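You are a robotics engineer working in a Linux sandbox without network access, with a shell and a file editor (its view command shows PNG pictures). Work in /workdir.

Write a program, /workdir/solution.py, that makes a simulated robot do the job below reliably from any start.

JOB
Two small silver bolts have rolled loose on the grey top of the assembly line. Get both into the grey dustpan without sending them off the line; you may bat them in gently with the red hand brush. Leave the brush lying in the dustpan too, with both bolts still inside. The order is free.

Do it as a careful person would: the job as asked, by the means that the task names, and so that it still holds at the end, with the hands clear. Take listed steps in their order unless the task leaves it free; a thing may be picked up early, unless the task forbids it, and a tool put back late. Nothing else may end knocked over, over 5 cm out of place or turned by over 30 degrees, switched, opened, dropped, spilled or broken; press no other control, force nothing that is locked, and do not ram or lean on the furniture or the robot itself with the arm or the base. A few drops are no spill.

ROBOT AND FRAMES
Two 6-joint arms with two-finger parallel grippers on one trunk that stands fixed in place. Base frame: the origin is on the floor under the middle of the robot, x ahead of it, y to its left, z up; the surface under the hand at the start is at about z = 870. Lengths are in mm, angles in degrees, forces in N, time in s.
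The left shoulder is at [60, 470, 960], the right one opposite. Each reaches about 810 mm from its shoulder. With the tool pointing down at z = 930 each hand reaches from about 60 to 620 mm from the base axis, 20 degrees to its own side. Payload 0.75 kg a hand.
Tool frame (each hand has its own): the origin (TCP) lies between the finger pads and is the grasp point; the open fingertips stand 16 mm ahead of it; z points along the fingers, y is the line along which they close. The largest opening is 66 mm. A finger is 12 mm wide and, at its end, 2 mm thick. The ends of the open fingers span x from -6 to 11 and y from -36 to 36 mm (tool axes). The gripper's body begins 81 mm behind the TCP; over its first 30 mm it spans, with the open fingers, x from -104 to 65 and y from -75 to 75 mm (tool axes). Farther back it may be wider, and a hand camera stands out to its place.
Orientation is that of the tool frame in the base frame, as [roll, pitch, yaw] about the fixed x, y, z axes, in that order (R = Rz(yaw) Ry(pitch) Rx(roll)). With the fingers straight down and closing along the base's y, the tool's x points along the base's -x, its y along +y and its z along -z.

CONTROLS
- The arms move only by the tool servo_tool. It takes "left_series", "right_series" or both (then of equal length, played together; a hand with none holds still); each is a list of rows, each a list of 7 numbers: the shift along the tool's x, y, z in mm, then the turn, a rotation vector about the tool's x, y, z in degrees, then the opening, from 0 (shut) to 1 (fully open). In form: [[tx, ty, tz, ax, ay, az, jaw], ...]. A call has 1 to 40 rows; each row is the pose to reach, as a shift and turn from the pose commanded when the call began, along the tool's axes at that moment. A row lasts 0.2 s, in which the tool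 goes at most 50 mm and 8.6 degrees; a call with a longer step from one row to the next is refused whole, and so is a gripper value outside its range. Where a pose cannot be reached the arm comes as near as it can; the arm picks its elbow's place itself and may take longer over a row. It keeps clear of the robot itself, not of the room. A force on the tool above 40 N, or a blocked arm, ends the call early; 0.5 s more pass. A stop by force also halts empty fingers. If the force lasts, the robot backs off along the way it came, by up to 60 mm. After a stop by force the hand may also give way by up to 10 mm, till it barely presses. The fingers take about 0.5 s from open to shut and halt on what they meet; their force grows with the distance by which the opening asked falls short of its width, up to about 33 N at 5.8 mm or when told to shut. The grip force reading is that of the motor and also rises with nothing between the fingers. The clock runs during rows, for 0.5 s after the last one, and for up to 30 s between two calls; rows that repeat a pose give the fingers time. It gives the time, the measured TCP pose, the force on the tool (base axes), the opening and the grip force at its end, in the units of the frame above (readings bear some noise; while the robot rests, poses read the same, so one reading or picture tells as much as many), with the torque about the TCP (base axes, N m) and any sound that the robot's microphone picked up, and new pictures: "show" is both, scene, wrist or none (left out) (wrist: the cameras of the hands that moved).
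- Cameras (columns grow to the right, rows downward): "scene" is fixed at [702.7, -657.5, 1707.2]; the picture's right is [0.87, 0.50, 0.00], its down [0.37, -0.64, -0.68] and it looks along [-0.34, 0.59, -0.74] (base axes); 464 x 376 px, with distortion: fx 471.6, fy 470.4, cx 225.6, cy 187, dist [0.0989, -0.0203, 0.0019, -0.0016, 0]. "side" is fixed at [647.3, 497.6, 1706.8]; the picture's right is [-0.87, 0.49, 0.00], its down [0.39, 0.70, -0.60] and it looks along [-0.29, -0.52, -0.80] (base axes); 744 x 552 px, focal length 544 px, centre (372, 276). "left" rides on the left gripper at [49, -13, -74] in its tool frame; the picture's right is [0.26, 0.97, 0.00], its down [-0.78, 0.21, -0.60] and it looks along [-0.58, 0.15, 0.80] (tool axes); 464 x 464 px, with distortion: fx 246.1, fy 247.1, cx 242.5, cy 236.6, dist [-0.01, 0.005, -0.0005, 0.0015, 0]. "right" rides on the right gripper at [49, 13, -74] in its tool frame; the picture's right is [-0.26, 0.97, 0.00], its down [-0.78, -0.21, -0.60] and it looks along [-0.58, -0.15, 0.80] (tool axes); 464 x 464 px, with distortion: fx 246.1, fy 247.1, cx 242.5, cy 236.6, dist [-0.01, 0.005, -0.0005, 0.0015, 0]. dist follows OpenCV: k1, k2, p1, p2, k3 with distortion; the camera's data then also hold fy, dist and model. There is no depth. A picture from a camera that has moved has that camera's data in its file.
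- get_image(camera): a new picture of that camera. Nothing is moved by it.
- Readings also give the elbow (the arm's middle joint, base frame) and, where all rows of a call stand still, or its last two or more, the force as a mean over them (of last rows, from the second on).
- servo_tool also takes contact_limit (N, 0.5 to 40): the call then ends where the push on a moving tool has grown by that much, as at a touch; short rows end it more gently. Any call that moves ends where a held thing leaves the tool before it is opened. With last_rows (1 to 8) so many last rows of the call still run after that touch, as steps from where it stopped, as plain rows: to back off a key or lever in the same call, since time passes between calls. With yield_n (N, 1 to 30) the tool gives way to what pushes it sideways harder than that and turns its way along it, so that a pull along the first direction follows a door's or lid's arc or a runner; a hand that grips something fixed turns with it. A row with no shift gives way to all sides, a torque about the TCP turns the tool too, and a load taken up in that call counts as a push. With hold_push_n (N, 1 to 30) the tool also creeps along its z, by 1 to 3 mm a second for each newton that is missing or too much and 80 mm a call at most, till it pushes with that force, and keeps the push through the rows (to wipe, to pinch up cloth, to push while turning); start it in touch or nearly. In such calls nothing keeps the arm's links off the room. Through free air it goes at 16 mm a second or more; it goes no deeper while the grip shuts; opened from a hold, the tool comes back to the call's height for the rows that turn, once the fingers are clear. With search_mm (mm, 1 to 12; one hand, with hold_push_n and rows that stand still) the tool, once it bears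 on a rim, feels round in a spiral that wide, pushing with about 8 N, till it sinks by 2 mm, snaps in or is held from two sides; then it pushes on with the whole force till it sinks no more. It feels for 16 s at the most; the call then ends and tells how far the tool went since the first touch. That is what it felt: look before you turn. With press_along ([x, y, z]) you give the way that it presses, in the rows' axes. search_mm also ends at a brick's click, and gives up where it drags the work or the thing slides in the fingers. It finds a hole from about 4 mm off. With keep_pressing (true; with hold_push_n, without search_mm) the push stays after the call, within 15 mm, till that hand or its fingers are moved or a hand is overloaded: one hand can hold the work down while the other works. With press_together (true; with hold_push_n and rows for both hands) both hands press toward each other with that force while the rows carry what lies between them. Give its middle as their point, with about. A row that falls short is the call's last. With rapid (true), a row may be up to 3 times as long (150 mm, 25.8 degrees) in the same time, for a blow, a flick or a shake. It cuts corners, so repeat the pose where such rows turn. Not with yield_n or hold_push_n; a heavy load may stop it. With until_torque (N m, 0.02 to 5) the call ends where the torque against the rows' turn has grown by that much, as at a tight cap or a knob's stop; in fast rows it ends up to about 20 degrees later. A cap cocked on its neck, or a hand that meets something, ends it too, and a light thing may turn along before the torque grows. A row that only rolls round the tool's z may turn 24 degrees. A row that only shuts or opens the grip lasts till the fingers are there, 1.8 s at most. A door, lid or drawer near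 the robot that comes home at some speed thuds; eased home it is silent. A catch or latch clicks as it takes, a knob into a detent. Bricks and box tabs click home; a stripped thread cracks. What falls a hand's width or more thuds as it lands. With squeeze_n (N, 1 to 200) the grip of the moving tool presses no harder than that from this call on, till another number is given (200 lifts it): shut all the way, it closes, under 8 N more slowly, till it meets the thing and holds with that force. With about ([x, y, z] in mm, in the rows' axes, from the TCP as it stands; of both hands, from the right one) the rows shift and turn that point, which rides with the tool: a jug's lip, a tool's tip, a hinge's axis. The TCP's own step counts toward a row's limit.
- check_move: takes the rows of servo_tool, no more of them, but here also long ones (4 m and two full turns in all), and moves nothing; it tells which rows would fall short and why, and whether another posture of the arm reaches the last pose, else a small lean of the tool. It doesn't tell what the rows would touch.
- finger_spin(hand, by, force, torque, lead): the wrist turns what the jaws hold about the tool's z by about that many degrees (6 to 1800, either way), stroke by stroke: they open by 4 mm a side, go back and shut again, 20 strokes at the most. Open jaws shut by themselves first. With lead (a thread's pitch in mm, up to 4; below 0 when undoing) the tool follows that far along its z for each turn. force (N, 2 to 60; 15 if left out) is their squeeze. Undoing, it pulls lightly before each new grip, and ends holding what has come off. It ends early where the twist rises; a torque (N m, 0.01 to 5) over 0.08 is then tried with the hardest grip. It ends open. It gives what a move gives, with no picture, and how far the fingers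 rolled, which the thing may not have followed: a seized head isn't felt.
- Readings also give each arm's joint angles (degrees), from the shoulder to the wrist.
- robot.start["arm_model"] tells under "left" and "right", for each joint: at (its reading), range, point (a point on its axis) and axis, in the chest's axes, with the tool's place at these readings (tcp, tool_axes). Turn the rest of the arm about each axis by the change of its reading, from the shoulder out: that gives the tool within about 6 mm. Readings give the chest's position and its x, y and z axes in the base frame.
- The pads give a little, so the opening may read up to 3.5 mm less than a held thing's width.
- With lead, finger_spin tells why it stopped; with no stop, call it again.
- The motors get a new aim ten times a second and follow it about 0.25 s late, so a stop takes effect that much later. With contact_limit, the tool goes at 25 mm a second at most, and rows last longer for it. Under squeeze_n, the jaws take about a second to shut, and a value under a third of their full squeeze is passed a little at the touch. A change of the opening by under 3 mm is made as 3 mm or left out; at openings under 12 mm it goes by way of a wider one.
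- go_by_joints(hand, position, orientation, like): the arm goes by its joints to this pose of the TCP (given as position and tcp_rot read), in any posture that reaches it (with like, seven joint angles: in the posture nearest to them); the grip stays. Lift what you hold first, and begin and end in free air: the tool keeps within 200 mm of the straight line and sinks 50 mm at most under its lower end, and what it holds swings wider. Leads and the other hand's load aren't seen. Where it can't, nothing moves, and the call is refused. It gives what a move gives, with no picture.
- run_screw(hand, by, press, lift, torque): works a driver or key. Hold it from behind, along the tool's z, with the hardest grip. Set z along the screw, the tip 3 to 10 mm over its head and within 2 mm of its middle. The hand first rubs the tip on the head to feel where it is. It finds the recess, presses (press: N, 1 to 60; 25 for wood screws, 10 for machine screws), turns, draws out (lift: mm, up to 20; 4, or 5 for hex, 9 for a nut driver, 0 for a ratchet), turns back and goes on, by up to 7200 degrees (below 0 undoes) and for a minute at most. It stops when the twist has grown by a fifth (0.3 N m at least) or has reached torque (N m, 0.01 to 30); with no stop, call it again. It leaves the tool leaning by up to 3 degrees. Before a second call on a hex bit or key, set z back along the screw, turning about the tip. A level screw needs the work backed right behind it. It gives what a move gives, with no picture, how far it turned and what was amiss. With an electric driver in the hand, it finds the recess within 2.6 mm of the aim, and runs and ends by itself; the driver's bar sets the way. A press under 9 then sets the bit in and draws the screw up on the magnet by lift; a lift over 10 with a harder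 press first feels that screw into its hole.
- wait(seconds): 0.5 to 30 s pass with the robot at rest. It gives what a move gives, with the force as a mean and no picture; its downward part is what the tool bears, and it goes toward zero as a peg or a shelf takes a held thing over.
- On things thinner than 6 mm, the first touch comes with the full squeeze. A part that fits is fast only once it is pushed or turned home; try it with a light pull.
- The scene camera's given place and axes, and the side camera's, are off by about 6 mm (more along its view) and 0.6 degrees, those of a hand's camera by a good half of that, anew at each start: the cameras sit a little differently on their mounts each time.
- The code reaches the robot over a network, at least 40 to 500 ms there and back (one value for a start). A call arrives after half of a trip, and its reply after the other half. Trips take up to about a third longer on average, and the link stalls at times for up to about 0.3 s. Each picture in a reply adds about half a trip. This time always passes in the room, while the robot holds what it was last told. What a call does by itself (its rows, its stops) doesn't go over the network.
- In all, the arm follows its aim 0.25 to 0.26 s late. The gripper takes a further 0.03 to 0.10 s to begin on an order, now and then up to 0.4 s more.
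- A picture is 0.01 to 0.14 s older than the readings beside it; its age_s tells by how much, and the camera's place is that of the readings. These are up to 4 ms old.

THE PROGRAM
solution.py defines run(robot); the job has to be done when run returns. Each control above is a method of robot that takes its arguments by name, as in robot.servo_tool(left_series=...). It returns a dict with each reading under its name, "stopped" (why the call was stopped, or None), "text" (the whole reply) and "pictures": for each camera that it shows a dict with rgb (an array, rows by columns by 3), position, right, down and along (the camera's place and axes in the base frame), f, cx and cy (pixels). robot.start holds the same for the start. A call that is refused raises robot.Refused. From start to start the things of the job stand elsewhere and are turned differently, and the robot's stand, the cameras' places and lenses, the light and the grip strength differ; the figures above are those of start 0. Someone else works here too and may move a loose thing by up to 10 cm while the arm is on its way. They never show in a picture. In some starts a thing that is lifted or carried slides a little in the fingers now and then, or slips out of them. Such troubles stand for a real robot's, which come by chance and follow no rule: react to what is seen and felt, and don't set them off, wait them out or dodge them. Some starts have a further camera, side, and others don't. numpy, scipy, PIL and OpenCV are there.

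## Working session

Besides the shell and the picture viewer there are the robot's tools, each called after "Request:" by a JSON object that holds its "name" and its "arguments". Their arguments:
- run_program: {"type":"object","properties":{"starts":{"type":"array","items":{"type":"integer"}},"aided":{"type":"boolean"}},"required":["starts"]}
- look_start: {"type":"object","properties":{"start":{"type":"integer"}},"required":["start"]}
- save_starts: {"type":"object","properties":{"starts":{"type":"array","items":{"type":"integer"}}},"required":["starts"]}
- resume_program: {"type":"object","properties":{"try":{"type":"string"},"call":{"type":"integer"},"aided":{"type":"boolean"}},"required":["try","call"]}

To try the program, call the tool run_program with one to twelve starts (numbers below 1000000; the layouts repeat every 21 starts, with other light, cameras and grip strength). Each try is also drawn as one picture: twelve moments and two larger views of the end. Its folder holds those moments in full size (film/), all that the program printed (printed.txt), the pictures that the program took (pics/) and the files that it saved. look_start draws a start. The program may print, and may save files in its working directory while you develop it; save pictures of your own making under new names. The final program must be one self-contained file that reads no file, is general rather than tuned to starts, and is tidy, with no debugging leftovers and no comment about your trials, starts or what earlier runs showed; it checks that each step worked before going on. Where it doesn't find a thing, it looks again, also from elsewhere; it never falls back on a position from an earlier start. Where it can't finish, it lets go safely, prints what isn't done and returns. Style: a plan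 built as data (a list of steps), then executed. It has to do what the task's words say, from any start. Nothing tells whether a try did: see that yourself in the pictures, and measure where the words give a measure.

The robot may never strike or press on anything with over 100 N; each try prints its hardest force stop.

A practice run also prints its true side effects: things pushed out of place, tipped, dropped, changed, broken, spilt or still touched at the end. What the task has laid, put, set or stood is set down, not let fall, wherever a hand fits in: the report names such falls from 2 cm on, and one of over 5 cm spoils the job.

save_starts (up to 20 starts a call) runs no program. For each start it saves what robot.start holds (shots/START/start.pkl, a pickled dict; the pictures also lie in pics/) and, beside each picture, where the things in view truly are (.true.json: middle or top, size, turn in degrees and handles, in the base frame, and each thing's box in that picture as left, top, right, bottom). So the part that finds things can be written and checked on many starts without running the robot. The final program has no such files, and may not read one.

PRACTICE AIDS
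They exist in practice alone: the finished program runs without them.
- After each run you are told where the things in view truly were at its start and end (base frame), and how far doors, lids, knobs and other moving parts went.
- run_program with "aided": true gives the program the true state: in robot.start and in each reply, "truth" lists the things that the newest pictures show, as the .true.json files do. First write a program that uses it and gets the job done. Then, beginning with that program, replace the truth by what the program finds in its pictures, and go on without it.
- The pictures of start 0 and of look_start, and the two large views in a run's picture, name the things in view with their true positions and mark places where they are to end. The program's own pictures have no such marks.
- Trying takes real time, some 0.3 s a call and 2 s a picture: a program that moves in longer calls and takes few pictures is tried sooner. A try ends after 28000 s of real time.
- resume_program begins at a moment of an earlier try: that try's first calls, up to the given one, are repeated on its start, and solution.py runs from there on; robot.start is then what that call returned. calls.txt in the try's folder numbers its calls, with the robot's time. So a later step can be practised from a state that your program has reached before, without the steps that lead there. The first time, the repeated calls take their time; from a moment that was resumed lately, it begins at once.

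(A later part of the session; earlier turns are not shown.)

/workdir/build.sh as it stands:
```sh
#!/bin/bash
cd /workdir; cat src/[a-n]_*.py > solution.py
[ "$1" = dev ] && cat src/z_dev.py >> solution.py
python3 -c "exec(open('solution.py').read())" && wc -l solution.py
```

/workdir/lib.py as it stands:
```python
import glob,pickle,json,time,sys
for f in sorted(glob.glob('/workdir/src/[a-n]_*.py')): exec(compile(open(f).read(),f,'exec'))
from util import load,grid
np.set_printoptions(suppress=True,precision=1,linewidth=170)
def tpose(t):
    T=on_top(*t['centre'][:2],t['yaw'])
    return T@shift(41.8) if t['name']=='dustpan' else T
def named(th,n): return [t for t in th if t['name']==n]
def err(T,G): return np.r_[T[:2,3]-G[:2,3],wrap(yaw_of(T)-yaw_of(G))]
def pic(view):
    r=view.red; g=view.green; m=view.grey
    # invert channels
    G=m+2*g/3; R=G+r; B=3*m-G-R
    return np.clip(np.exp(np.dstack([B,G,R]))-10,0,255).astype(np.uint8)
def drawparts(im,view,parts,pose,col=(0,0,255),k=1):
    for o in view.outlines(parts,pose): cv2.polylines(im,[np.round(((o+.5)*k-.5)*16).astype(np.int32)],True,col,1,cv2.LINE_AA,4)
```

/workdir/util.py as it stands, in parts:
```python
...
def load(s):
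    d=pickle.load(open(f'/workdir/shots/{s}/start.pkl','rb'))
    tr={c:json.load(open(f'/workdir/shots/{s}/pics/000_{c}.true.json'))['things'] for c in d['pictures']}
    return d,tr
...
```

View /workdir/runs/016_start27/film.png

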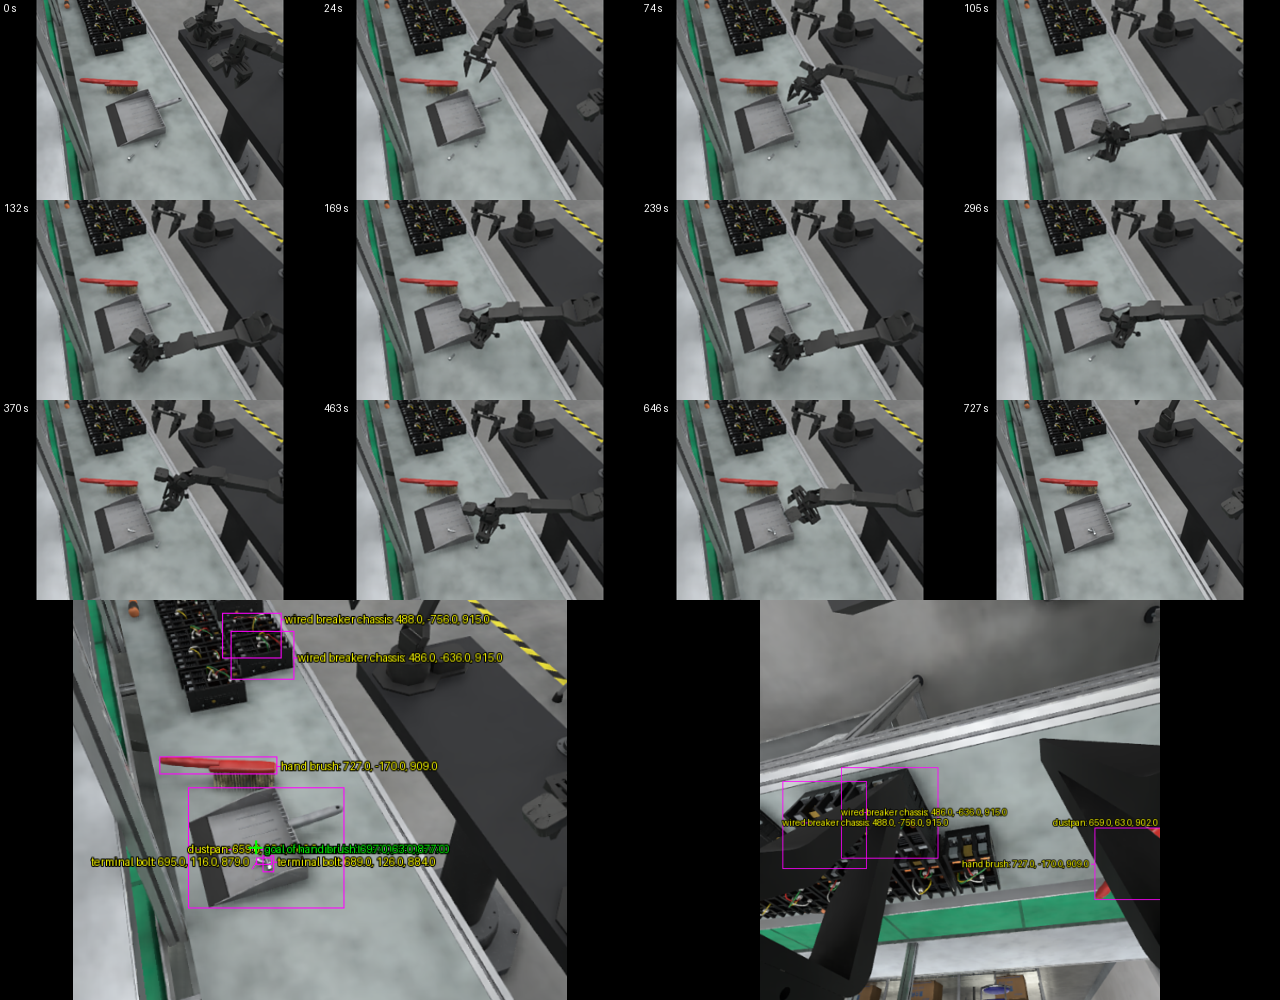

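```bash
cd /workdir && grep -n "plan_brush" runs/016_start24/dev.txt | head -3; awk '/plan_brush/{c++} c>=2' runs/016_start24/dev.txt | cut -c1-190 | head -60; echo ======; awk '/plan_brush/{c++} c>=2' runs/016_start6/dev.txt | cut -c1-190 | head -50
```

```text
34:[26 64] plan_brush cost 58 [ 696. -257.   57.] lean 35 roll 0 open 66 q [ 17.  47.  48.   5.  49. -17.] u 33 place (24,24,3 y-120)
133:[108 250] plan_brush cost 56 [ 684. -266.   57.] lean 35 roll 0 open 66 q [ 16.  43.  56.   6.  46. -19.] u 48 place (36,24,3 y-120)
[108 250] plan_brush cost 56 [ 684. -266.   57.] lean 35 roll 0 open 66 q [ 16.  43.  56.   6.  46. -19.] u 48 place (36,24,3 y-120)
[109 254] move r to [ 649. -285.  128.] err [ 0.2 -0.7 -3.7] rot 0.4 w 66.0 el 63.2 F 5
[110 254] look #21 right take_brush lean 35
[111 256] move r to [ 678. -270.  107.] err [-0.1 -0.1 -0.9] rot 0.3 w 66.0 el 52.0 F 31
[112 258] move r to [ 684. -269.   85.] err [-0.3  0.5 -0. ] rot 0.2 w 66.0 el 52.6 F 10
[113 260] move r to [ 684. -269.   57.] err [-0.2  0.2  0.3] rot 0.2 w 66.0 el 56.3 F 9
[114 261] grip r 0 -> 35.4 z 54.9 F 5
[115 262] move r to [ 684. -268.   80.] err [ -0.8  -0.6 -10.1] rot 1.1 w 35.4 el 53.6 F 14
[116 262] TRUTH hand brush [ 735. -256.  923.] -153
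[116 262] look #22 right check_grip lean 34
[116 262] check_grip [ 7.   0.  -0.  -0.  -0.5 -0. ] match 0.99
[117 265] move r to [ 667. -273.  129.] err [ 0.   0.1 -8.8] rot 0.9 w 35.4 el 52.2 F 12
[120 275] move r to [545. -27. 130.] err [-1.8 -0.1 -8.2] rot 1.1 w 35.4 el 41.7 F 19
[121 277] move r to [552. -22. 105.] err [-0.6 -1.  -0.3] rot 0.4 w 35.4 el 42.2 F 5
[122 277] TRUTH hand brush [588.  12. 958.] -121
[122 277] look #23 left watch_pan lean 33
[122 277] find_pan 0.68 n70 (549,-2,0 y-2) d 2.4
[123 277] look #24 right check_grip lean 35
[123 277] check_grip [17.5 -0.  -6.8 -0.  -0.7 -0. ] match 0.98
[124 283] move r to [544. -28. 130.] err [ 2.6 -1.5 -1.2] rot 0.6 w 35.4 el 41.8 F 8
[126 288] move r to [552. -16. 131.] err [ 0.1  1.1 -7.8] rot 0.6 w 35.4 el 31.6 F 28
[127 291] move r to [561.  -9.  92.] err [-0.6 -0.6 -0.7] rot 0.2 w 35.4 el 32.0 F 28
[128 293] move r to [564.  -6.  78.] err [-2.2 -0.6 -4.3] rot 0.3 w 35.4 el 33.4 F 25
[129 294] move r to [567.  -3.  62.] err [-1.8 -2.4  3.6] rot 0.4 w 35.4 el 34.4 F 5 T
[130 296] move r to [567.  -3.  58.] err [ 0.8 -3.4  6.8] rot 0.8 w 35.4 el 34.7 F 5 T
[131 297] ease z 64.9 F [-2.9, -2.4, -2.3]
[132 298] grip r 42 -> 42.5 z 64.8 F 3
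[133 300] grip r 66 -> 66.0 z 64.8 F 3
[134 301] move r to [563. -11.  90.] err [2.2 1.7 6. ] rot 1.0 w 66.0 el 33.1 F 18 T
[135 303] STOP stopped in row 7 (right hand): the force on the tool passed its limit at 40 N (the readings are from after the stop); the commande elbows 89.2 32.0
[135 303] __init__ SETBACK the right arm stopped in row 7 (right hand): the force on the tool passed its limit at 40 N (the readings are 
[137 306] move r to [560. -14. 118.] err [ 0.  -0.3  1.3] rot 0.3 w 66.0 el 32.3 F 23
[137 306] let_go [567.  -3.  62.] lean 35 roll -0 open 66 q [ 39.  56.  31.  10.  59. -26.]
[142 318] move r to [461. -92. 206.] err [-0.3 -0.2  3.3] rot 0.6 w 66.0 el 54.3 F 30
[143 318] TRUTH terminal bolt [600.  58. 879.] -79
[143 318] TRUTH hand brush [687. -49. 902.] -154
[143 318] look #25 right inspect_pan lean 23
[143 318] find_pan 0.75 n99 (546,-5,0 y-1) d 3.8
[143 318] study found (532,75,0 y128) (588,72,0 y114) known 2+0 edges 381 873 brush None
[144 324] move l to [333. 203. 297.] err [-2.1  1.7 -3.9] rot 0.6 w 66.0 el 89.4 F 7
[145 328] move r to [ 522. -250.  197.] err [-0.8  0.4  3.2] rot 0.3 w 66.0 el 62.5 F 27
[146 328] look #26 right search lean 18
[146 328] study found  known 2+0 edges 381 873 brush None
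[147 332] move r to [ 639. -250.  161.] err [0.6 0.8 3. ] rot 0.3 w 66.0 el 50.9 F 6
[148 332] look #27 right search lean 34
[148 332] study found  known 2+0 edges 381 873 brush None
[151 340] move r to [ 433. -250.  219.] err [-0.3  0.6  3.3] rot 0.7 w 66.0 el 65.4 F 25
[152 340] look #28 right search lean 3
[152 340] study found  known 2+0 edges 381 873 brush None
[153 345] move r to [ 330. -212.  297.] err [-2.9 -1.5  5.5] rot 0.7 w 66.0 el 91.4 F 13
[154 349] move l to [522. 250. 197.] err [ 0.7 -0.7 -0.7] rot 0.2 w 66.0 el 60.0 F 24
[155 349] look #29 left search lean 18
[155 349] study found (591,67,0 y105) known 2+0 edges 381 873 brush None
[156 352] move l to [628. 250. 149.] err [-1.2  0.6 -4.6] rot 0.9 w 66.0 el 61.5 F 10
[157 352] look #30 left search lean 37
[157 352] study found  known 2+0 edges 381 873 brush None
[158 357] move l to [433. 250. 219.] err [ 0.9 -0.7 -2.2] rot 0.2 w 66.0 el 63.0 F 21
[159 357] look #31 left search lean 2
[159 357] study found  known 2+0 edges 381 873 brush None
[160 362] move l to [333. 203. 297.] err [-1.9  0.5  3.6] rot 0.5 w 66.0 el 88.4 F 17
======
[102 247] plan_brush cost 159 [ 632. -140.   58.] lean 52 roll 0 open 66 q [ 43.  55.  41. -51.  66.  85.] u 109 place (48,24,3 y-120)
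[103 253] move r to [ 573. -127.  126.] err [1.  0.6 0.1] rot 0.5 w 65.9 el 51.8 F 5
[104 253] look #19 right take_brush lean 52
[106 258] move r to [ 612. -145.  108.] err [0.4 0.4 0.1] rot 0.1 w 65.9 el 45.0 F 8
[107 261] move r to [ 616. -142.   86.] err [-0.8 -0.6  0.6] rot 0.2 w 65.9 el 46.1 F 2
[109 265] move r to [ 619. -138.   58.] err [-0.   0.7 -3.9] rot 0.4 w 65.9 el 45.1 F 6
[110 267] grip r 0 -> 35.5 z 54.0 F 1
[111 269] move r to [ 616. -141.   79.] err [ -0.9   1.  -13.4] rot 1.4 w 35.5 el 44.8 F 28
[112 269] TRUTH hand brush [ 722. -173.  917.] 157
[112 269] look #20 right check_grip lean 51
[112 269] check_grip [ 9.1  0.   8.7  0.  13.3  0. ] match 0.81
[113 275] move r to [ 566. -186.  255.] err [ 0.3 -0.2 -1. ] rot 0.7 w 35.5 el 43.8 F 10
[114 279] STOP stopped in row 15 (right hand): the held thing left the tool; the commanded pose is now the measured one elbows 82.2 44.2
[114 279] __init__ SETBACK the right arm stopped in row 15 (right hand): the held thing left the tool; the commanded pose is now the meas
[115 280] move l to [403. 223. 303.] err [-3.7  1.5  0.9] rot 0.3 w 65.8 el 82.2 F 1 T
[117 282] grip r 0 -> 0.0 z 207.3 F 10
[118 284] grip r 16 -> 16.0 z 207.3 F 4
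[119 285] move r to [ 574. -136.  207.] err [0. 0. 0.] rot 0.0 w 16.0 el 44.0 F 3 T
[123 293] move r to [ 489. -191.  222.] err [-0.1 -0.4  4.2] rot 0.6 w 65.6 el 55.9 F 27
[124 293] TRUTH dustpan [603.  58. 902.] 0
[124 293] TRUTH terminal bolt [620. 128. 879.] -179
[124 293] TRUTH hand brush [ 624. -124.  888.] -178
[124 293] look #21 right recover lean 15
[124 293] study found  known 2+0 edges 396 894 brush (633,-169,18 y-178 up0.00)
[125 296] move l to [406. 221. 297.] err [-0.1  1.1  6.5] rot 0.9 w 65.8 el 81.4 F 19
[126 298] move r to [ 503. -192.  230.] err [-1.6  0.9  2.8] rot 0.3 w 65.6 el 61.7 F 27
[127 298] look #22 right sight_brush lean 22
[127 298] study found  known 2+0 edges 396 894 brush (633,-169,18 y-178 up0.00)
[127 298] plan_brush cost inf 
[127 298] __init__ SETBACK the brush cannot be brought to the pan
[128 301] move l to [406. 222. 303.] err [ 0.7 -0.5  1.3] rot 0.2 w 65.8 el 81.1 F 13 T
[130 303] move r to [ 501. -191.  233.] err [ 0.2 -1.4  0.7] rot 0.2 w 65.6 el 61.9 F 19 T
[132 304] look #23 right sight_brush lean 22
[132 304] study found  known 2+0 edges 396 891 brush (633,-170,18 y-178 up0.00)
[132 304] plan_brush cost inf 
[132 304] __init__ SETBACK the brush cannot be brought to the pan
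[133 307] move l to [406. 222. 304.] err [ 0.4 -0.4  1.3] rot 0.4 w 65.8 el 81.1 F 6 T
[135 310] move r to [ 502. -192.  234.] err [-0.6 -0.4 -0.4] rot 0.1 w 65.6 el 62.1 F 12 T
[137 311] look #24 right sight_brush lean 22
[137 311] study found  known 2+0 edges 396 891 brush (633,-169,18 y-178 up0.00)
[137 311] plan_brush cost inf 
[137 311] __init__ SETBACK the brush cannot be brought to the pan
[138 314] move l to [407. 222. 306.] err [-0.4  0.3  1.2] rot 0.1 w 65.8 el 81.0 F 2 T
[140 317] move r to [ 501. -192.  233.] err [0.3 0.2 0.1] rot 0.1 w 65.6 el 62.1 F 4 T
[142 319] move l to [406. 221. 297.] err [-1.2  1.4  0.9] rot 0.4 w 65.8 el 82.4 F 8
[143 319] look #25 right sight_brush lean 23
[143 319] study found  known 2+0 edges 396 891 brush (633,-169,18 y-178 up0.00)
[143 319] plan_brush cost inf 
[143 319] __init__ SETBACK the brush cannot be brought to the pan
[144 322] move l to [405. 223. 298.] err [ 0.2 -0.1 -1.4] rot 0.2 w 65.8 el 82.5 F 6 T
```

View /workdir/runs/016_start24/film.png

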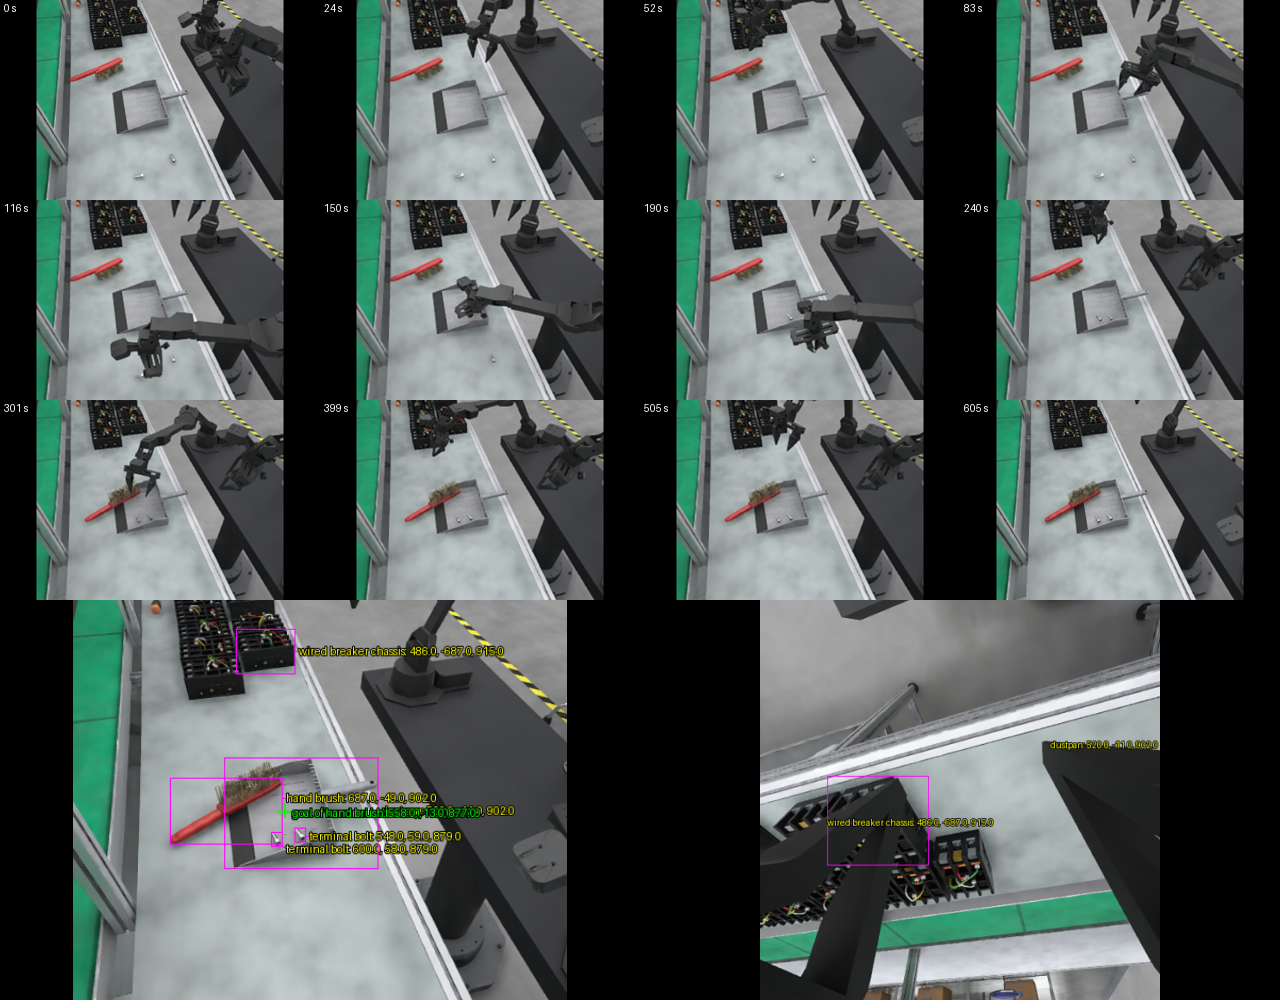

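View /workdir/runs/016_start6/film.png

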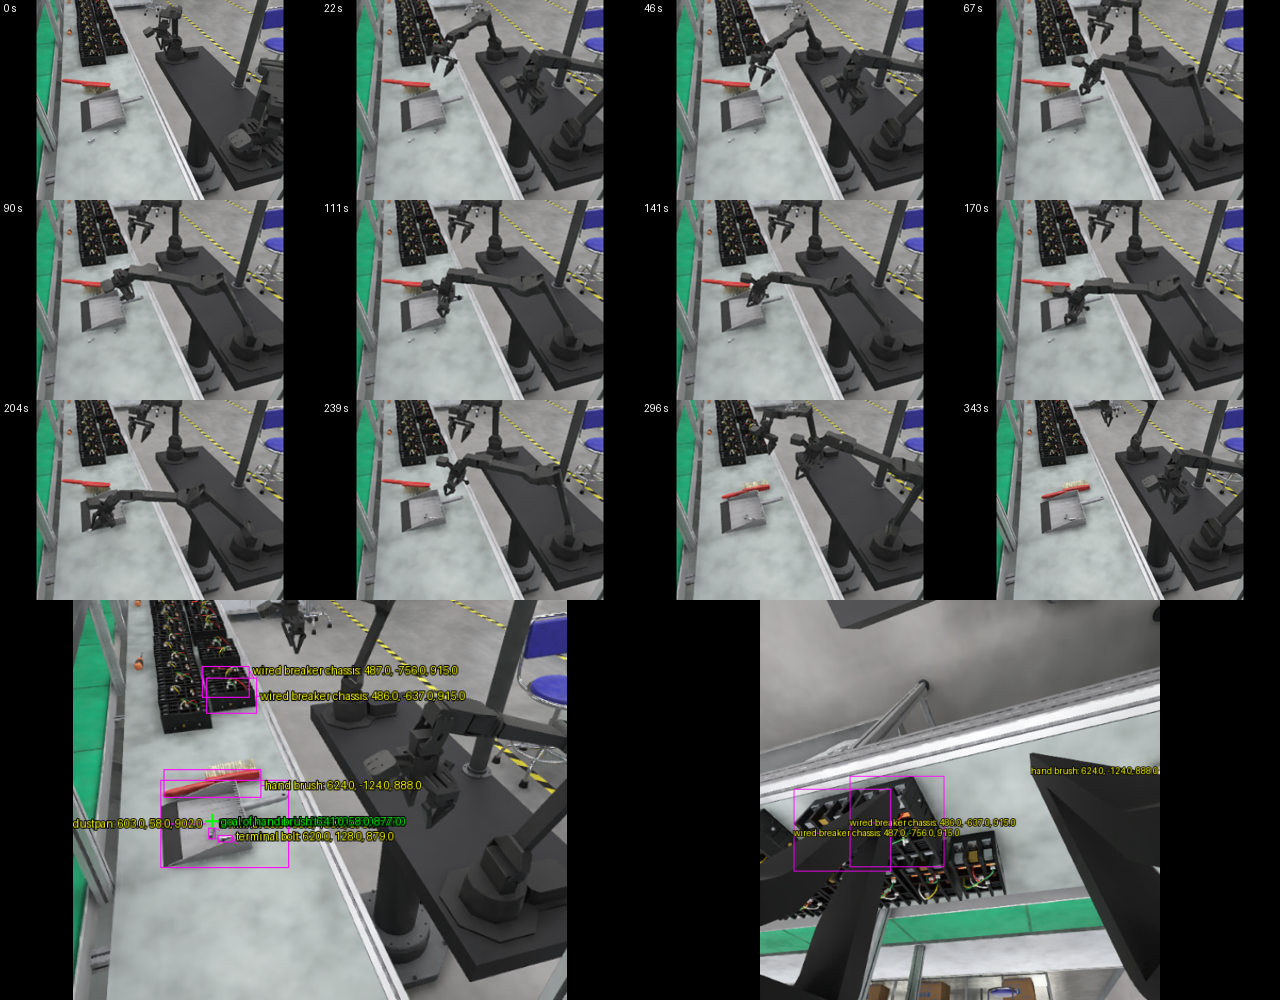

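```bash
cd /workdir
cat src/x3.py; cat show.py; sed -n 128,136p runs/016_start24/calls.txt | cut -c1-200; ls runs/016_start24 runs/016_start24/film; python3 -c "
import pickle
L=pickle.load(open('runs/016_start24/log.pkl','rb'))
print([t for t in L[24]['truth'] if 'brush' in t['name']]); print([t for t in L[25]['truth'] if 'brush' in t['name']])"
```

```text
def run(robot):
    arm=Arm(robot,'right'); np.set_printoptions(suppress=True,precision=1); arm.opening=0
    def rep(tag,t0):
        r=arm.reading; print(tag,'q',arm.joints[[1,2,4]],'lag',(arm.joints-arm.command)[[1,2,4]],'F %.0f'%np.linalg.norm(r['right_force']),'z %.0f'%(arm.pose[2,3]-TOP),'dt %.1f'%(r['time_s']-t0),(r['stopped'] or '')[:80])
    def gj(c):
        pose=arm.forward(c); t0=arm.reading['time_s']
        try:
            arm.call("go_by_joints", hand='right', position=pose[:3, 3].tolist(),orientation=Rotation.from_matrix(pose[:3, :3]).as_euler("xyz", degrees=True).tolist(),like=np.insert(c*arm.mirror,2,0).tolist()); arm.command=c
        except Setback as e: print('  ',str(e)[:200])
        rep('gj',t0)
    def sv(c,n):
        c0=arm.command; s=(1-np.cos(np.pi*np.arange(1,n+1)/n))/2; t0=arm.reading['time_s']
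        try: arm.play(np.vstack([c0+np.outer(s,c-c0),c]))
        except Setback as e: pass
        rep('sv',t0)
        if arm.reading['stopped']: gj(c)
    q0=arm.joints.copy(); print(q0)
    def Q(sh,el): return np.array([q0[0],sh,el,q0[3],q0[[1,2,4]].sum()-sh-el,q0[5]])
    gj(Q(30,60)); 
    S=((45,30),(40,42),(42,38),(36,50),(45,30),(30,60))
    for sh,el in S: gj(Q(sh,el))
    for sh,el in S: sv(Q(sh,el),12)
# usage: show.py run idx idx ...   (draws beliefs on the looks of a run)
from lib import *
def vw(e):
    v=View(e['pic']); v.pose=e['pose']; v.clear=np.unpackbits(e['clear'])[:v.grey.size].reshape(v.grey.shape)>0
    v.pivot=e['hand'][:3,3]; v.doubt=np.array([3,.4,.4] if e['cal'] else [8,4,4.]); v.joints=e['joints']
    return v
def getlog(r):
    a,_,b=str(r).partition('.')
    return pickle.load(open(sorted(glob.glob(f'/workdir/runs/{int(a):03d}_start{b or "*"}/log.pkl'))[0],'rb'))
if __name__=='__main__':
    raw='raw' in sys.argv; ims=[]
    for i in [a for a in sys.argv[1:] if a!='raw']:
        if '.' in i: L=getlog(i); continue
        e=L[int(i)]; v=vw(e); im=e['pic']['rgb'][...,::-1].copy()
        if not raw:
            if e['pan'] is not None:
                for p in v.project(carry(e['pan'],PAN_EDGE_POINTS))[0]: cv2.circle(im,tuple(int(round(x)) for x in np.clip(p,-999,999)),1,(0,255,255),-1)
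            if e['brush'] is not None: drawparts(im,v,BRUSH_RED,e['brush'],(255,255,0))
            if e['held'] is not None and e['width']>15: drawparts(im,v,BRUSH_RED,e['hand']@e['held'],(0,255,0))
            for b in e['bolts']: drawparts(im,v,BOLT_PARTS,b,(255,0,255))
        cv2.putText(im,f"{i} {e['side'][0]} {e['caller'][-1]}",(4,16),0,.5,(0,255,0),1); ims.append(im)
    nc=min(len(ims),4 if len(ims)>6 else 3); g=grid(ims,nc)
    if g.shape[1]>1600: g=cv2.resize(g,None,fx=1600/g.shape[1],fy=1600/g.shape[1],interpolation=cv2.INTER_AREA)
    cv2.imwrite('/workdir/v/a.png',g)
128 292.8 s servo_tool
129 294.2 s servo_tool
130 295.7 s servo_tool
131 296.8 s servo_tool
132 298.0 s servo_tool
133 299.5 s servo_tool
134 301.2 s servo_tool
135 303.4 s servo_tool
136 304.3 s go_by_joints
runs/016_start24:
calls.txt
dev.txt
film
film.png
glides.pkl
log.pkl
pics
printed.txt
solution.py

runs/016_start24/film:
00_0s.png
01_24s.png
02_52s.png
03_83s.png
04_116s.png
05_150s.png
06_190s.png
07_240s.png
08_301s.png
09_399s.png
10_505s.png
11_605s.png
[{'name': 'hand brush', 'centre': [588.0, 12.0, 958.0], 'size': [284.0, 36.0, 78.0], 'yaw': -121.0, 'tilt': 1, 'foot_top_z': [919.0, 997.0], 'handles': [[632.0, 85.0, 982.0]]}]
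[{'name': 'hand brush', 'centre': [687.0, -49.0, 902.0], 'size': [284.0, 36.0, 78.0], 'yaw': -154.0, 'tilt': 177, 'foot_top_z': [857.0, 948.0], 'handles': [[764.0, -11.0, 882.0]]}]
```

```bash
cd /workdir && cp solution.py sol_dev016.py && cat > src/x4.py <<'E'
def run(robot):
    np.set_printoptions(suppress=True,precision=1)
    def rep(tag,r):
        b=[t for t in r.get('truth',[]) if 'brush' in t['name']]
        print(tag, r['time_s'], r['right_position'], r['right_tcp_rot'], 'w', r['right_grip_width'], 'F', r['right_force'], b and (b[0]['centre'], b[0]['yaw'], b[0]['tilt'], b[0]['foot_top_z']))
    r=robot.get_image(camera='scene'); r0=robot.start
    print([t for t in r['truth'] if 'brush' in t['name']])
    r=robot.servo_tool(right_series=[[0,0,0,0,0,0,0]]*2,show='both'); rep('hold',r)
    r=robot.servo_tool(right_series=[[0,0,0,0,0,0,42.4/66]]*2,show='both'); rep('42',r)
    r=robot.servo_tool(right_series=[[0,0,0,0,0,0,42.4/66]]*2,show='both'); rep('42',r)
    r=robot.servo_tool(right_series=[[0,0,0,0,0,0,1]]*2,show='both'); rep('66',r)
    r=robot.servo_tool(right_series=[[0,0,0,0,0,0,1]]*2,show='both'); rep('66',r)
E
cat src/a_geom.py src/x4.py > solution.py
```

```text
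(no output)
```

Request:
{"name": "resume_program", "arguments": {"try": "016_start24", "call": 131, "aided": true}}

```text
start 24: the program ran to its end; ended at 304 s after 6 calls; force stops 0; side effects: none; picture: runs/017_start24/film.png
truly, at the start (base frame, mm): terminal bolt middle [508.0, 264.0, 875.0], turned -87.0 degrees; dustpan middle [520.0, -10.0, 902.0], turned -2.0 degrees; terminal bolt middle [642.0, 301.0, 875.0], turned -6.0 degrees; hand brush middle [737.0, -258.0, 909.0], turned -153.0 degrees
truly, at the end (base frame, mm): terminal bolt middle [600.0, 59.0, 879.0], turned -79.0 degrees; dustpan middle [520.0, -10.0, 902.0], turned -2.0 degrees; terminal bolt middle [548.0, 59.0, 879.0], turned -73.0 degrees; hand brush middle [608.0, 27.0, 913.0], turned -134.0 degrees
[{'name': 'hand brush', 'centre': [606.0, 28.0, 919.0], 'size': [284.0, 36.0, 78.0], 'yaw': -122.0, 'tilt': 1, 'foot_top_z': [879.0, 960.0], 'handles': [[650.0, 100.0, 945.0]]}]
hold 298.1 [577.6, -11.8, 934.9] [-174.0, 35.5, -116.0] w 35.4 F [-2.0, -2.3, -2.4] ([606.0, 28.0, 919.0], -122.0, 1, [879.0, 960.0])
42 299.3 [577.6, -12.0, 934.8] [-174.0, 35.4, -116.0] w 42.5 F [-2.8, -1.7, -1.0] ([612.0, 23.0, 913.0], -134.0, 6, [872.0, 955.0])
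42 300.5 [577.4, -11.8, 934.9] [-174.0, 35.4, -116.0] w 42.5 F [-2.2, -1.3, -1.8] ([612.0, 23.0, 913.0], -134.0, 6, [872.0, 955.0])
66 302.2 [577.3, -11.8, 934.9] [-174.0, 35.4, -116.0] w 66.0 F [-1.9, -1.5, -2.1] ([609.0, 26.0, 913.0], -134.0, 0, [873.0, 953.0])
66 303.4 [577.2, -11.7, 934.9] [-174.0, 35.4, -116.0] w 66.0 F [-2.0, -1.2, -1.0] ([608.0, 27.0, 913.0], -134.0, 1, [873.0, 953.0])
```

```bash
cd /workdir && ./build.sh dev && cat lib.py t25.py util.py ed.py && time python3 t25.py "range(0,21)" 2>&1 | cut -c1-230
```

```text
1635 solution.py
import glob,pickle,json,time,sys
for f in sorted(glob.glob('/workdir/src/[a-n]_*.py')): exec(compile(open(f).read(),f,'exec'))
from util import load,grid
np.set_printoptions(suppress=True,precision=1,linewidth=170)
def tpose(t):
    T=on_top(*t['centre'][:2],t['yaw'])
    return T@shift(41.8) if t['name']=='dustpan' else T
def named(th,n): return [t for t in th if t['name']==n]
def err(T,G): return np.r_[T[:2,3]-G[:2,3],wrap(yaw_of(T)-yaw_of(G))]
def pic(view):
    r=view.red; g=view.green; m=view.grey
    # invert channels
    G=m+2*g/3; R=G+r; B=3*m-G-R
    return np.clip(np.exp(np.dstack([B,G,R]))-10,0,255).astype(np.uint8)
def drawparts(im,view,parts,pose,col=(0,0,255),k=1):
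    for o in view.outlines(parts,pose): cv2.polylines(im,[np.round(((o+.5)*k-.5)*16).astype(np.int32)],True,col,1,cv2.LINE_AA,4)
from lib import *
class Fake:
    def __init__(s,start): s.start=start
NEAR={}
def world(s):
    d,tr=load(s); al=lambda n:[tpose(t) for t in max((named(t,n) for t in tr.values()),key=len)]
    sc=Scene(); sc.pan=al('dustpan')[0]; sc.brush=al('hand brush')[0]; sc.bolts=al('terminal bolt')
    # line edges from fixed views
    for c in('scene','side'):
        v=View(d['pictures'][c]); v.steep=lambda g:np.ones(g.shape[:2],bool); sc.map_top(v,v.silhouette(PAN_WALLS+[PAN_BASE],sc.pan,4)|v.silhouette(BRUSH_PARTS,sc.brush,4))
    sc.far=max(sc.far,sc.near+487); sc.other_votes*=0
    return d,sc
def desc(A,g):
    T=g.pose; return f'lean {np.degrees(np.arccos(-T[2,2])):.0f} roll {np.degrees(np.arcsin(T[2,1])):.0f} q {np.round(A.joints_for(T)[2:]).astype(int)}'
if __name__=='__main__':
  for s in eval(sys.argv[1]):
    d,sc=world(s); L,R=Arm(Fake(d),'left'),Arm(Fake(d),'right'); t=time.time()
    c,g,pl=plan_brush(sc,R); print(s,'edges',sc.near,sc.far,'pan',sc.pan[:2,3].round(),round(yaw_of(sc.pan)),'| brush',round(c,0),g and (desc(R,g),round(carry(invert(sc.brush),g.pose[:3,3])[0]),(invert(sc.pan)@pl)[:2,3].round(),round(yaw_of(invert(sc.pan)@pl))),round(time.time()-t,1))
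    for b in list(sc.bolts):
        t=time.time(); c,g=plan_bolt_grasp(sc,L,b); o=f'     bolt {b[:2,3]} {c:.0f} '
        if g:
            o+=desc(L,g)+f' skew {abs(wrap(np.degrees(np.arctan2(g.pose[1,1],g.pose[0,1]))+90-yaw_of(b),180)):.0f} {time.time()-t:.1f}s'; t=time.time()
            L.reading=dict(d,**{'left_joint angles':np.insert(L.joints_for(g.pose)*L.mirror,2,0),'left_grip_width':8}); L.load=Load(BOLT_PARTS,invert(g.pose)@b,g,b)
            sc.bolts=[x for x in sc.bolts if x is not b]; c,r=plan_bolt_release(sc,L,pl); o+=f' -> {c:.0f} '
            if r: p=carry(r.pose,BOLT_GRIP); o+=desc(L,r)+f' {carry(invert(sc.pan),p).round()} {time.time()-t:.1f}s'; sc.bolts.append(on_top(*p[:2],0))
        print(o)
import pickle,json,numpy as np,cv2
def load(s):
    d=pickle.load(open(f'/workdir/shots/{s}/start.pkl','rb'))
    tr={c:json.load(open(f'/workdir/shots/{s}/pics/000_{c}.true.json'))['things'] for c in d['pictures']}
    return d,tr
def proj(p,P):
    P=np.atleast_2d(P)-p['position']
    z=P@p['along']; x=P@p['right']/z; y=P@p['down']/z
    k1,k2,p1,p2,k3=p.get('dist',np.zeros(5))
    r=x*x+y*y; g=1+k1*r+k2*r*r+k3*r**3
    xd=x*g+2*p1*x*y+p2*(r+2*x*x); yd=y*g+p1*(r+2*y*y)+2*p2*x*y
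    return np.c_[p['f']*xd+p['cx'],p.get('fy',p['f'])*yd+p['cy']]
def grid(ims,nc):
    h=max(i.shape[0] for i in ims); w=max(i.shape[1] for i in ims)
    ims=[cv2.copyMakeBorder(i,0,h-i.shape[0],0,w-i.shape[1],0) for i in ims]
    while len(ims)%nc: ims.append(ims[0]*0)
    return np.vstack([np.hstack(ims[i:i+nc]) for i in range(0,len(ims),nc)])
class Ed:
    def __init__(s,name): s.p='/workdir/src/'+name+'.py'; s.s=open(s.p).read()
    def __enter__(s): return s
    def __exit__(s,t,*a):
        if t is None: open(s.p,'w').write(s.s)
    def rep(s,a,b):
        assert s.s.count(a)==1,(a,s.s.count(a)); s.s=s.s.replace(a,b)
    def span(s,a,b,new):
        assert s.s.count(a)==1,(a,s.s.count(a)); i=s.s.index(a); j=s.s.index(b,i+1) if b else len(s.s); s.s=s.s[:i]+new+s.s[j:]
0 edges 237.0 735.0 pan [564.  27.] 85 | brush 90.0 ('lean 30 roll 0 q [126  30  36 -58]', 22, array([-24.,  72.]), -48) 2.6
     bolt [554. 283.] 3 lean 0 roll 0 q [62  0 77 -8] skew 0 0.2s -> 19 lean 35 roll 0 q [45  0 48  0] [-30.   0.  17.] 1.3s
     bolt [525. 202.] 7 lean 0 roll 0 q [ 60   0  79 -71] skew 0 0.2s -> 27 lean 40 roll 0 q [47  0 41  0] [  0. -40.  18.] 1.3s
1 edges 243.0 738.0 pan [575. -37.] 9 | brush 59.0 ('lean 30 roll 0 q [119 -34  44  74]', 37, array([-24., -48.]), 48) 1.4
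     bolt [317. 210.] 4 lean 0 roll 0 q [111   0  58  17] skew 0 0.2s -> 36 lean 35 roll 0 q [ 41 -23  58  44] [ 0. 60. 17.] 1.4s
     bolt [469. 291.] 1 lean 0 roll 0 q [90  0 66 -5] skew 0 0.2s -> 102 lean 24 roll 0 q [ 37 -14  70  37] [-20.  80.  23.] 1.6s
2 edges 333.0 834.0 pan [566. -26.] 5 | brush 63.0 ('lean 35 roll 0 q [ 71 -34  57  69]', 33, array([24., 24.]), -120) 1.2
     bolt [628. 144.] 30 lean 35 roll 0 q [64  4 38 -6] skew 22 0.3s -> 34 lean 24 roll 0 q [38 -8 65 19] [ 0. 70. 14.] 1.5s
     bolt [690. 320.] 42 lean 44 roll 0 q [ 39 -44  71  81] skew 22 0.2s -> 79 lean 40 roll 0 q [ 41 -36  63  65] [-20.  40.  20.] 1.6s
3 edges 384.0 882.0 pan [562. -11.] -2 | brush 60.0 ('lean 35 roll 0 q [ 45   9  52 -15]', 33, array([24., 24.]), -120) 0.7
     bolt [508. 264.] 10 lean 0 roll 0 q [76  0 71 62] skew 0 0.2s -> 38 lean 24 roll 0 q [ 42 -14  67  38] [-10.  70.  15.] 1.4s
     bolt [642. 301.] 10 lean 16 roll 0 q [ 54   3  65 -12] skew 0 0.3s -> 76 lean 30 roll 0 q [ 42  19  61 -41] [-20.  30.  14.] 1.6s
4 edges 288.0 792.0 pan [538.  39.] 4 | brush 66.0 ('lean 30 roll 0 q [ 60 -25  62  57]', 37, array([-24., -72.]), 48) 0.8
     bolt [395. 292.] 5 lean 0 roll 0 q [108   0  59 -71] skew 0 0.2s -> 10 lean 8 roll 0 q [ 47   6  80 -48] [-30.  60.  11.] 1.4s
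     bolt [647. 210.] 14 lean 24 roll 0 q [ 48 -10  60  25] skew 0 0.2s -> 17 lean 16 roll 0 q [48  0 68  0] [20. 60. 13.] 1.4s
5 edges 222.0 738.0 pan [494. 100.] 0 | brush 80.0 ('lean 40 roll 0 q [ 63 -37  92 114]', 63, array([36., 24.]), -120) 2.9
     bolt [453. 274.] 21 lean 10 roll 0 q [ 83  -5  77 -25] skew 0 0.3s -> 8 lean 0 roll 0 q [ 70   0  75 -30] [-30.  60.  12.] 1.4s
     bolt [528. 273.] 10 lean 0 roll 0 q [ 72   0  73 -99] skew 0 0.2s -> 10 lean 0 roll 0 q [ 56   0  81 -30] [-30.  10.   9.] 1.3s
6 edges 384.0 876.0 pan [644.  50.] 0 | brush 190.0 ('lean 52 roll 0 q [ 40 -51  67  79]', 109, array([48., 24.]), -120) 0.5
     bolt [611. 214.] 50 lean 11 roll 7 q [37 -7 81 84] skew 30 0.3s -> 58 lean 35 roll 0 q [ 40  23  59 -43] [-10.  60.  22.] 1.6s
     bolt [732. 238.] 63 lean 41 roll -7 q [ 36  22  49 -46] skew 22 0.2s -> 100 lean 35 roll 0 q [ 33  12  56 -22] [-10.  20.  19.] 1.7s
7 edges 279.0 789.0 pan [517.   3.] 176 | brush 45.0 ('lean 30 roll 0 q [  93   32   70 -102]', 33, array([-24., -12.]), 48) 0.9
     bolt [575. 228.] 11 lean 0 roll 0 q [ 42   0  87 -51] skew 0 0.2s -> 15 lean 16 roll 0 q [ 47   5  69 -18] [  0. -60.  13.] 1.3s
     bolt [645. 290.] 19 lean 24 roll 0 q [ 44  22  75 -68] skew 15 0.2s -> 16 lean 44 roll 0 q [46  0 36  0] [-40.  50.  16.] 1.3s
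8 edges 348.0 835.0 pan [594.  50.] 0 | brush 111.0 ('lean 40 roll 0 q [89 -4 27  6]', -58, array([  0., -36.]), 72) 2.0
     bolt [541. 199.] 53 lean 30 roll 0 q [ 87 -27  43  55] skew 30 0.3s -> 32 lean 16 roll 0 q [ 44   9  73 -34] [-30.  70.  15.] 1.5s
     bolt [614. 202.] 16 lean 24 roll 0 q [ 50 -20  67  57] skew 15 0.2s -> 68 lean 24 roll 0 q [ 43 -15  66  38] [-10.  50.  10.] 1.7s
9 edges 336.0 891.0 pan [569.  64.] 164 | brush 88.0 ('lean 30 roll 0 q [111  -7  32  13]', -33, array([36., 36.]), -120) 2.2
     bolt [571. 308.] 5 lean 0 roll 0 q [59  0 79 19] skew 0 0.3s -> 20 lean 35 roll 0 q [43  0 49  0] [-40.  10.  17.] 1.7s
     bolt [661. 298.] 8 lean 16 roll 0 q [43 -1 70  2] skew 0 0.3s -> 14 lean 35 roll 0 q [48  0 47  0] [-10.  60.  15.] 1.6s
10 edges 234.0 738.0 pan [587. -55.] -92 | brush 51.0 ('lean 24 roll 0 q [114   3  37  -7]', 37, array([ 36., -48.]), 120) 0.8
     bolt [369. 185.] 3 lean 0 roll 0 q [ 98   0  63 -13] skew 0 0.3s -> 75 lean 35 roll 0 q [ 39  13  53 -23] [-10. -60.  17.] 1.8s
     bolt [613. 245.] 24 lean 24 roll 0 q [ 43 -24  80  80] skew 15 0.3s -> 132 lean 44 roll 0 q [51  0 35  0] [ 10. -60.  24.] 2.1s
11 edges 336.0 837.0 pan [523. -70.] -12 | brush 40.0 ('lean 24 roll 0 q [ 71 -14  56  35]', 33, array([12., 36.]), -108) 0.7
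     bolt [649. 218.] 23 lean 30 roll 0 q [ 48  24  62 -55] skew 15 0.3s -> 51 lean 24 roll 0 q [ 39  14  69 -37] [-30.  70.  20.] 1.8s
     bolt [549. 161.] 8 lean 8 roll 0 q [ 46   7  81 -60] skew 0 0.6s -> 96 lean 35 roll 0 q [ 44  24  57 -44] [-0. 70. 24.] 2.3s
12 edges 231.0 732.0 pan [457.  70.] -178 | brush 53.0 ('lean 30 roll 0 q [ 84 -28  52  62]', 37, array([36., 24.]), -120) 0.9
     bolt [472. 301.] 3 lean 0 roll 0 q [ 91   0  65 -10] skew 0 0.3s -> 11 lean 16 roll 0 q [53  0 66  0] [-20.  40.  13.] 1.5s
     bolt [685. 253.] 38 lean 47 roll 0 q [ 62 -47  45  72] skew 23 0.3s -> 16 lean 44 roll 0 q [73  0 23  0] [-40.  90.  12.] 1.7s
13 edges 294.0 792.0 pan [560. -29.] -27 | brush 46.0 ('lean 24 roll 0 q [ 77 -12  52  30]', 37, array([-24., -60.]), 48) 0.8
     bolt [446. 206.] 5 lean 0 roll 0 q [84  0 68 19] skew 0 0.3s -> 37 lean 30 roll 0 q [ 45  11  56 -21] [-20.  70.  16.] 1.6s
     bolt [731. 302.] 53 lean 40 roll 0 q [ 51  19  41 -30] skew 90 0.3s -> 72 lean 30 roll 0 q [32  0 61  0] [-10.  30.  20.] 1.9s
14 edges 237.0 786.0 pan [557. -13.] -12 | brush 53.0 ('lean 24 roll 0 q [120 -28  56  89]', 37, array([-24., -60.]), 48) 1.6
     bolt [481. 231.] 6 lean 0 roll 0 q [ 80   0  70 -76] skew 0 0.3s -> 29 lean 24 roll 0 q [ 40   8  64 -19] [-10.  60.  15.] 1.7s
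     bolt [602. 231.] 7 lean 8 roll 0 q [45  0 77 -2] skew 0 0.3s -> 70 lean 30 roll 0 q [43  0 56  0] [-10.  20.  23.] 1.9s
15 edges 285.0 780.0 pan [540. -54.] 170 | brush 45.0 ('lean 24 roll 0 q [115 -26  51  73]', 37, array([24., 36.]), -108) 1.2
     bolt [478. 152.] 3 lean 0 roll 0 q [ 64   0  77 -12] skew 0 0.3s -> 37 lean 52 roll 0 q [35  0 32  0] [-40.  20.  20.] 1.7s
     bolt [590. 194.] 6 lean 16 roll 0 q [58  2 63 -8] skew 0 0.3s -> 42 lean 50 roll 0 q [ 44  26  35 -35] [-40. -20.  18.] 1.4s
16 edges 294.0 783.0 pan [606. -16.] -1 | brush 84.0 ('lean 40 roll 0 q [101 -47  50  90]', 63, array([48., 12.]), -132) 3.4
     bolt [498. 244.] 6 lean 0 roll 0 q [ 77   0  71 -81] skew 0 0.3s -> 62 lean 35 roll 0 q [ 45  13  50 -24] [-10.  60.  17.] 1.8s
     bolt [642. 317.] 24 lean 7 roll -7 q [ 39   0  81 -88] skew 0 0.3s -> 102 lean 40 roll 0 q [ 37 -16  48  25] [30. 70. 17.] 1.9s
17 edges 342.0 837.0 pan [588.  -4.] 161 | brush 51.0 ('lean 35 roll 0 q [105 -38  42  71]', 48, array([-24., -12.]), 48) 1.4
     bolt [687. 250.] 13 lean 30 roll 0 q [51  1 50 -1] skew 8 0.3s -> 13 lean 35 roll 0 q [50  0 45  0] [ 10. -50.  12.] 1.5s
     bolt [760. 189.] 95 lean 50 roll 0 q [31  6 35 -7] skew 82 0.3s -> 27 lean 52 roll 0 q [36  0 31  0] [-10.  80.  11.] 1.5s
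18 edges 237.0 738.0 pan [568.  23.] -84 | brush 75.0 ('lean 30 roll 0 q [102 -29  44  61]', 37, array([ 36., -72.]), 120) 1.9
     bolt [330. 293.] 4 lean 0 roll 0 q [121   0  56  23] skew 0 0.3s -> 37 lean 16 roll 0 q [ 41  12  77 -51] [-20. -80.  13.] 1.7s
     bolt [506. 363.] 1 lean 0 roll 0 q [87  0 67 22] skew 0 0.3s -> 58 lean 47 roll 0 q [46  0 33  0] [40. 30. 19.] 1.7s
19 edges 237.0 738.0 pan [554. -43.] -4 | brush 51.0 ('lean 24 roll 0 q [ 65  24  80 -95]', 37, array([-24., -36.]), 48) 1.6
     bolt [550. 173.] 6 lean 8 roll 0 q [ 55   2  73 -12] skew 0 0.3s -> 40 lean 30 roll 0 q [ 39  19  63 -40] [-10.  60.  15.] 2.1s
     bolt [636. 225.] 13 lean 16 roll 0 q [42 -3 70 12] skew 15 0.3s -> 97 lean 30 roll 0 q [35  0 59  0] [-10.  30.  22.] 1.7s
20 edges 231.0 723.0 pan [494.   0.] 0 | brush 46.0 ('lean 30 roll 0 q [ 88  12  40 -22]', 33, array([12., 36.]), -108) 1.3
     bolt [513. 251.] 8 lean 0 roll 0 q [ 74   0  73 -92] skew 0 0.5s -> 15 lean 0 roll 0 q [ 41   0  88 -45] [-40.  60.   9.] 1.9s
     bolt [668. 197.] 19 lean 35 roll 0 q [ 45  27  57 -51] skew 0 0.2s -> 39 lean 8 roll 0 q [48 -6 80 48] [ 0. 90. 17.] 1.5s
real	1m54.602s
user	1m53.040s
sys	0m0.666s
```

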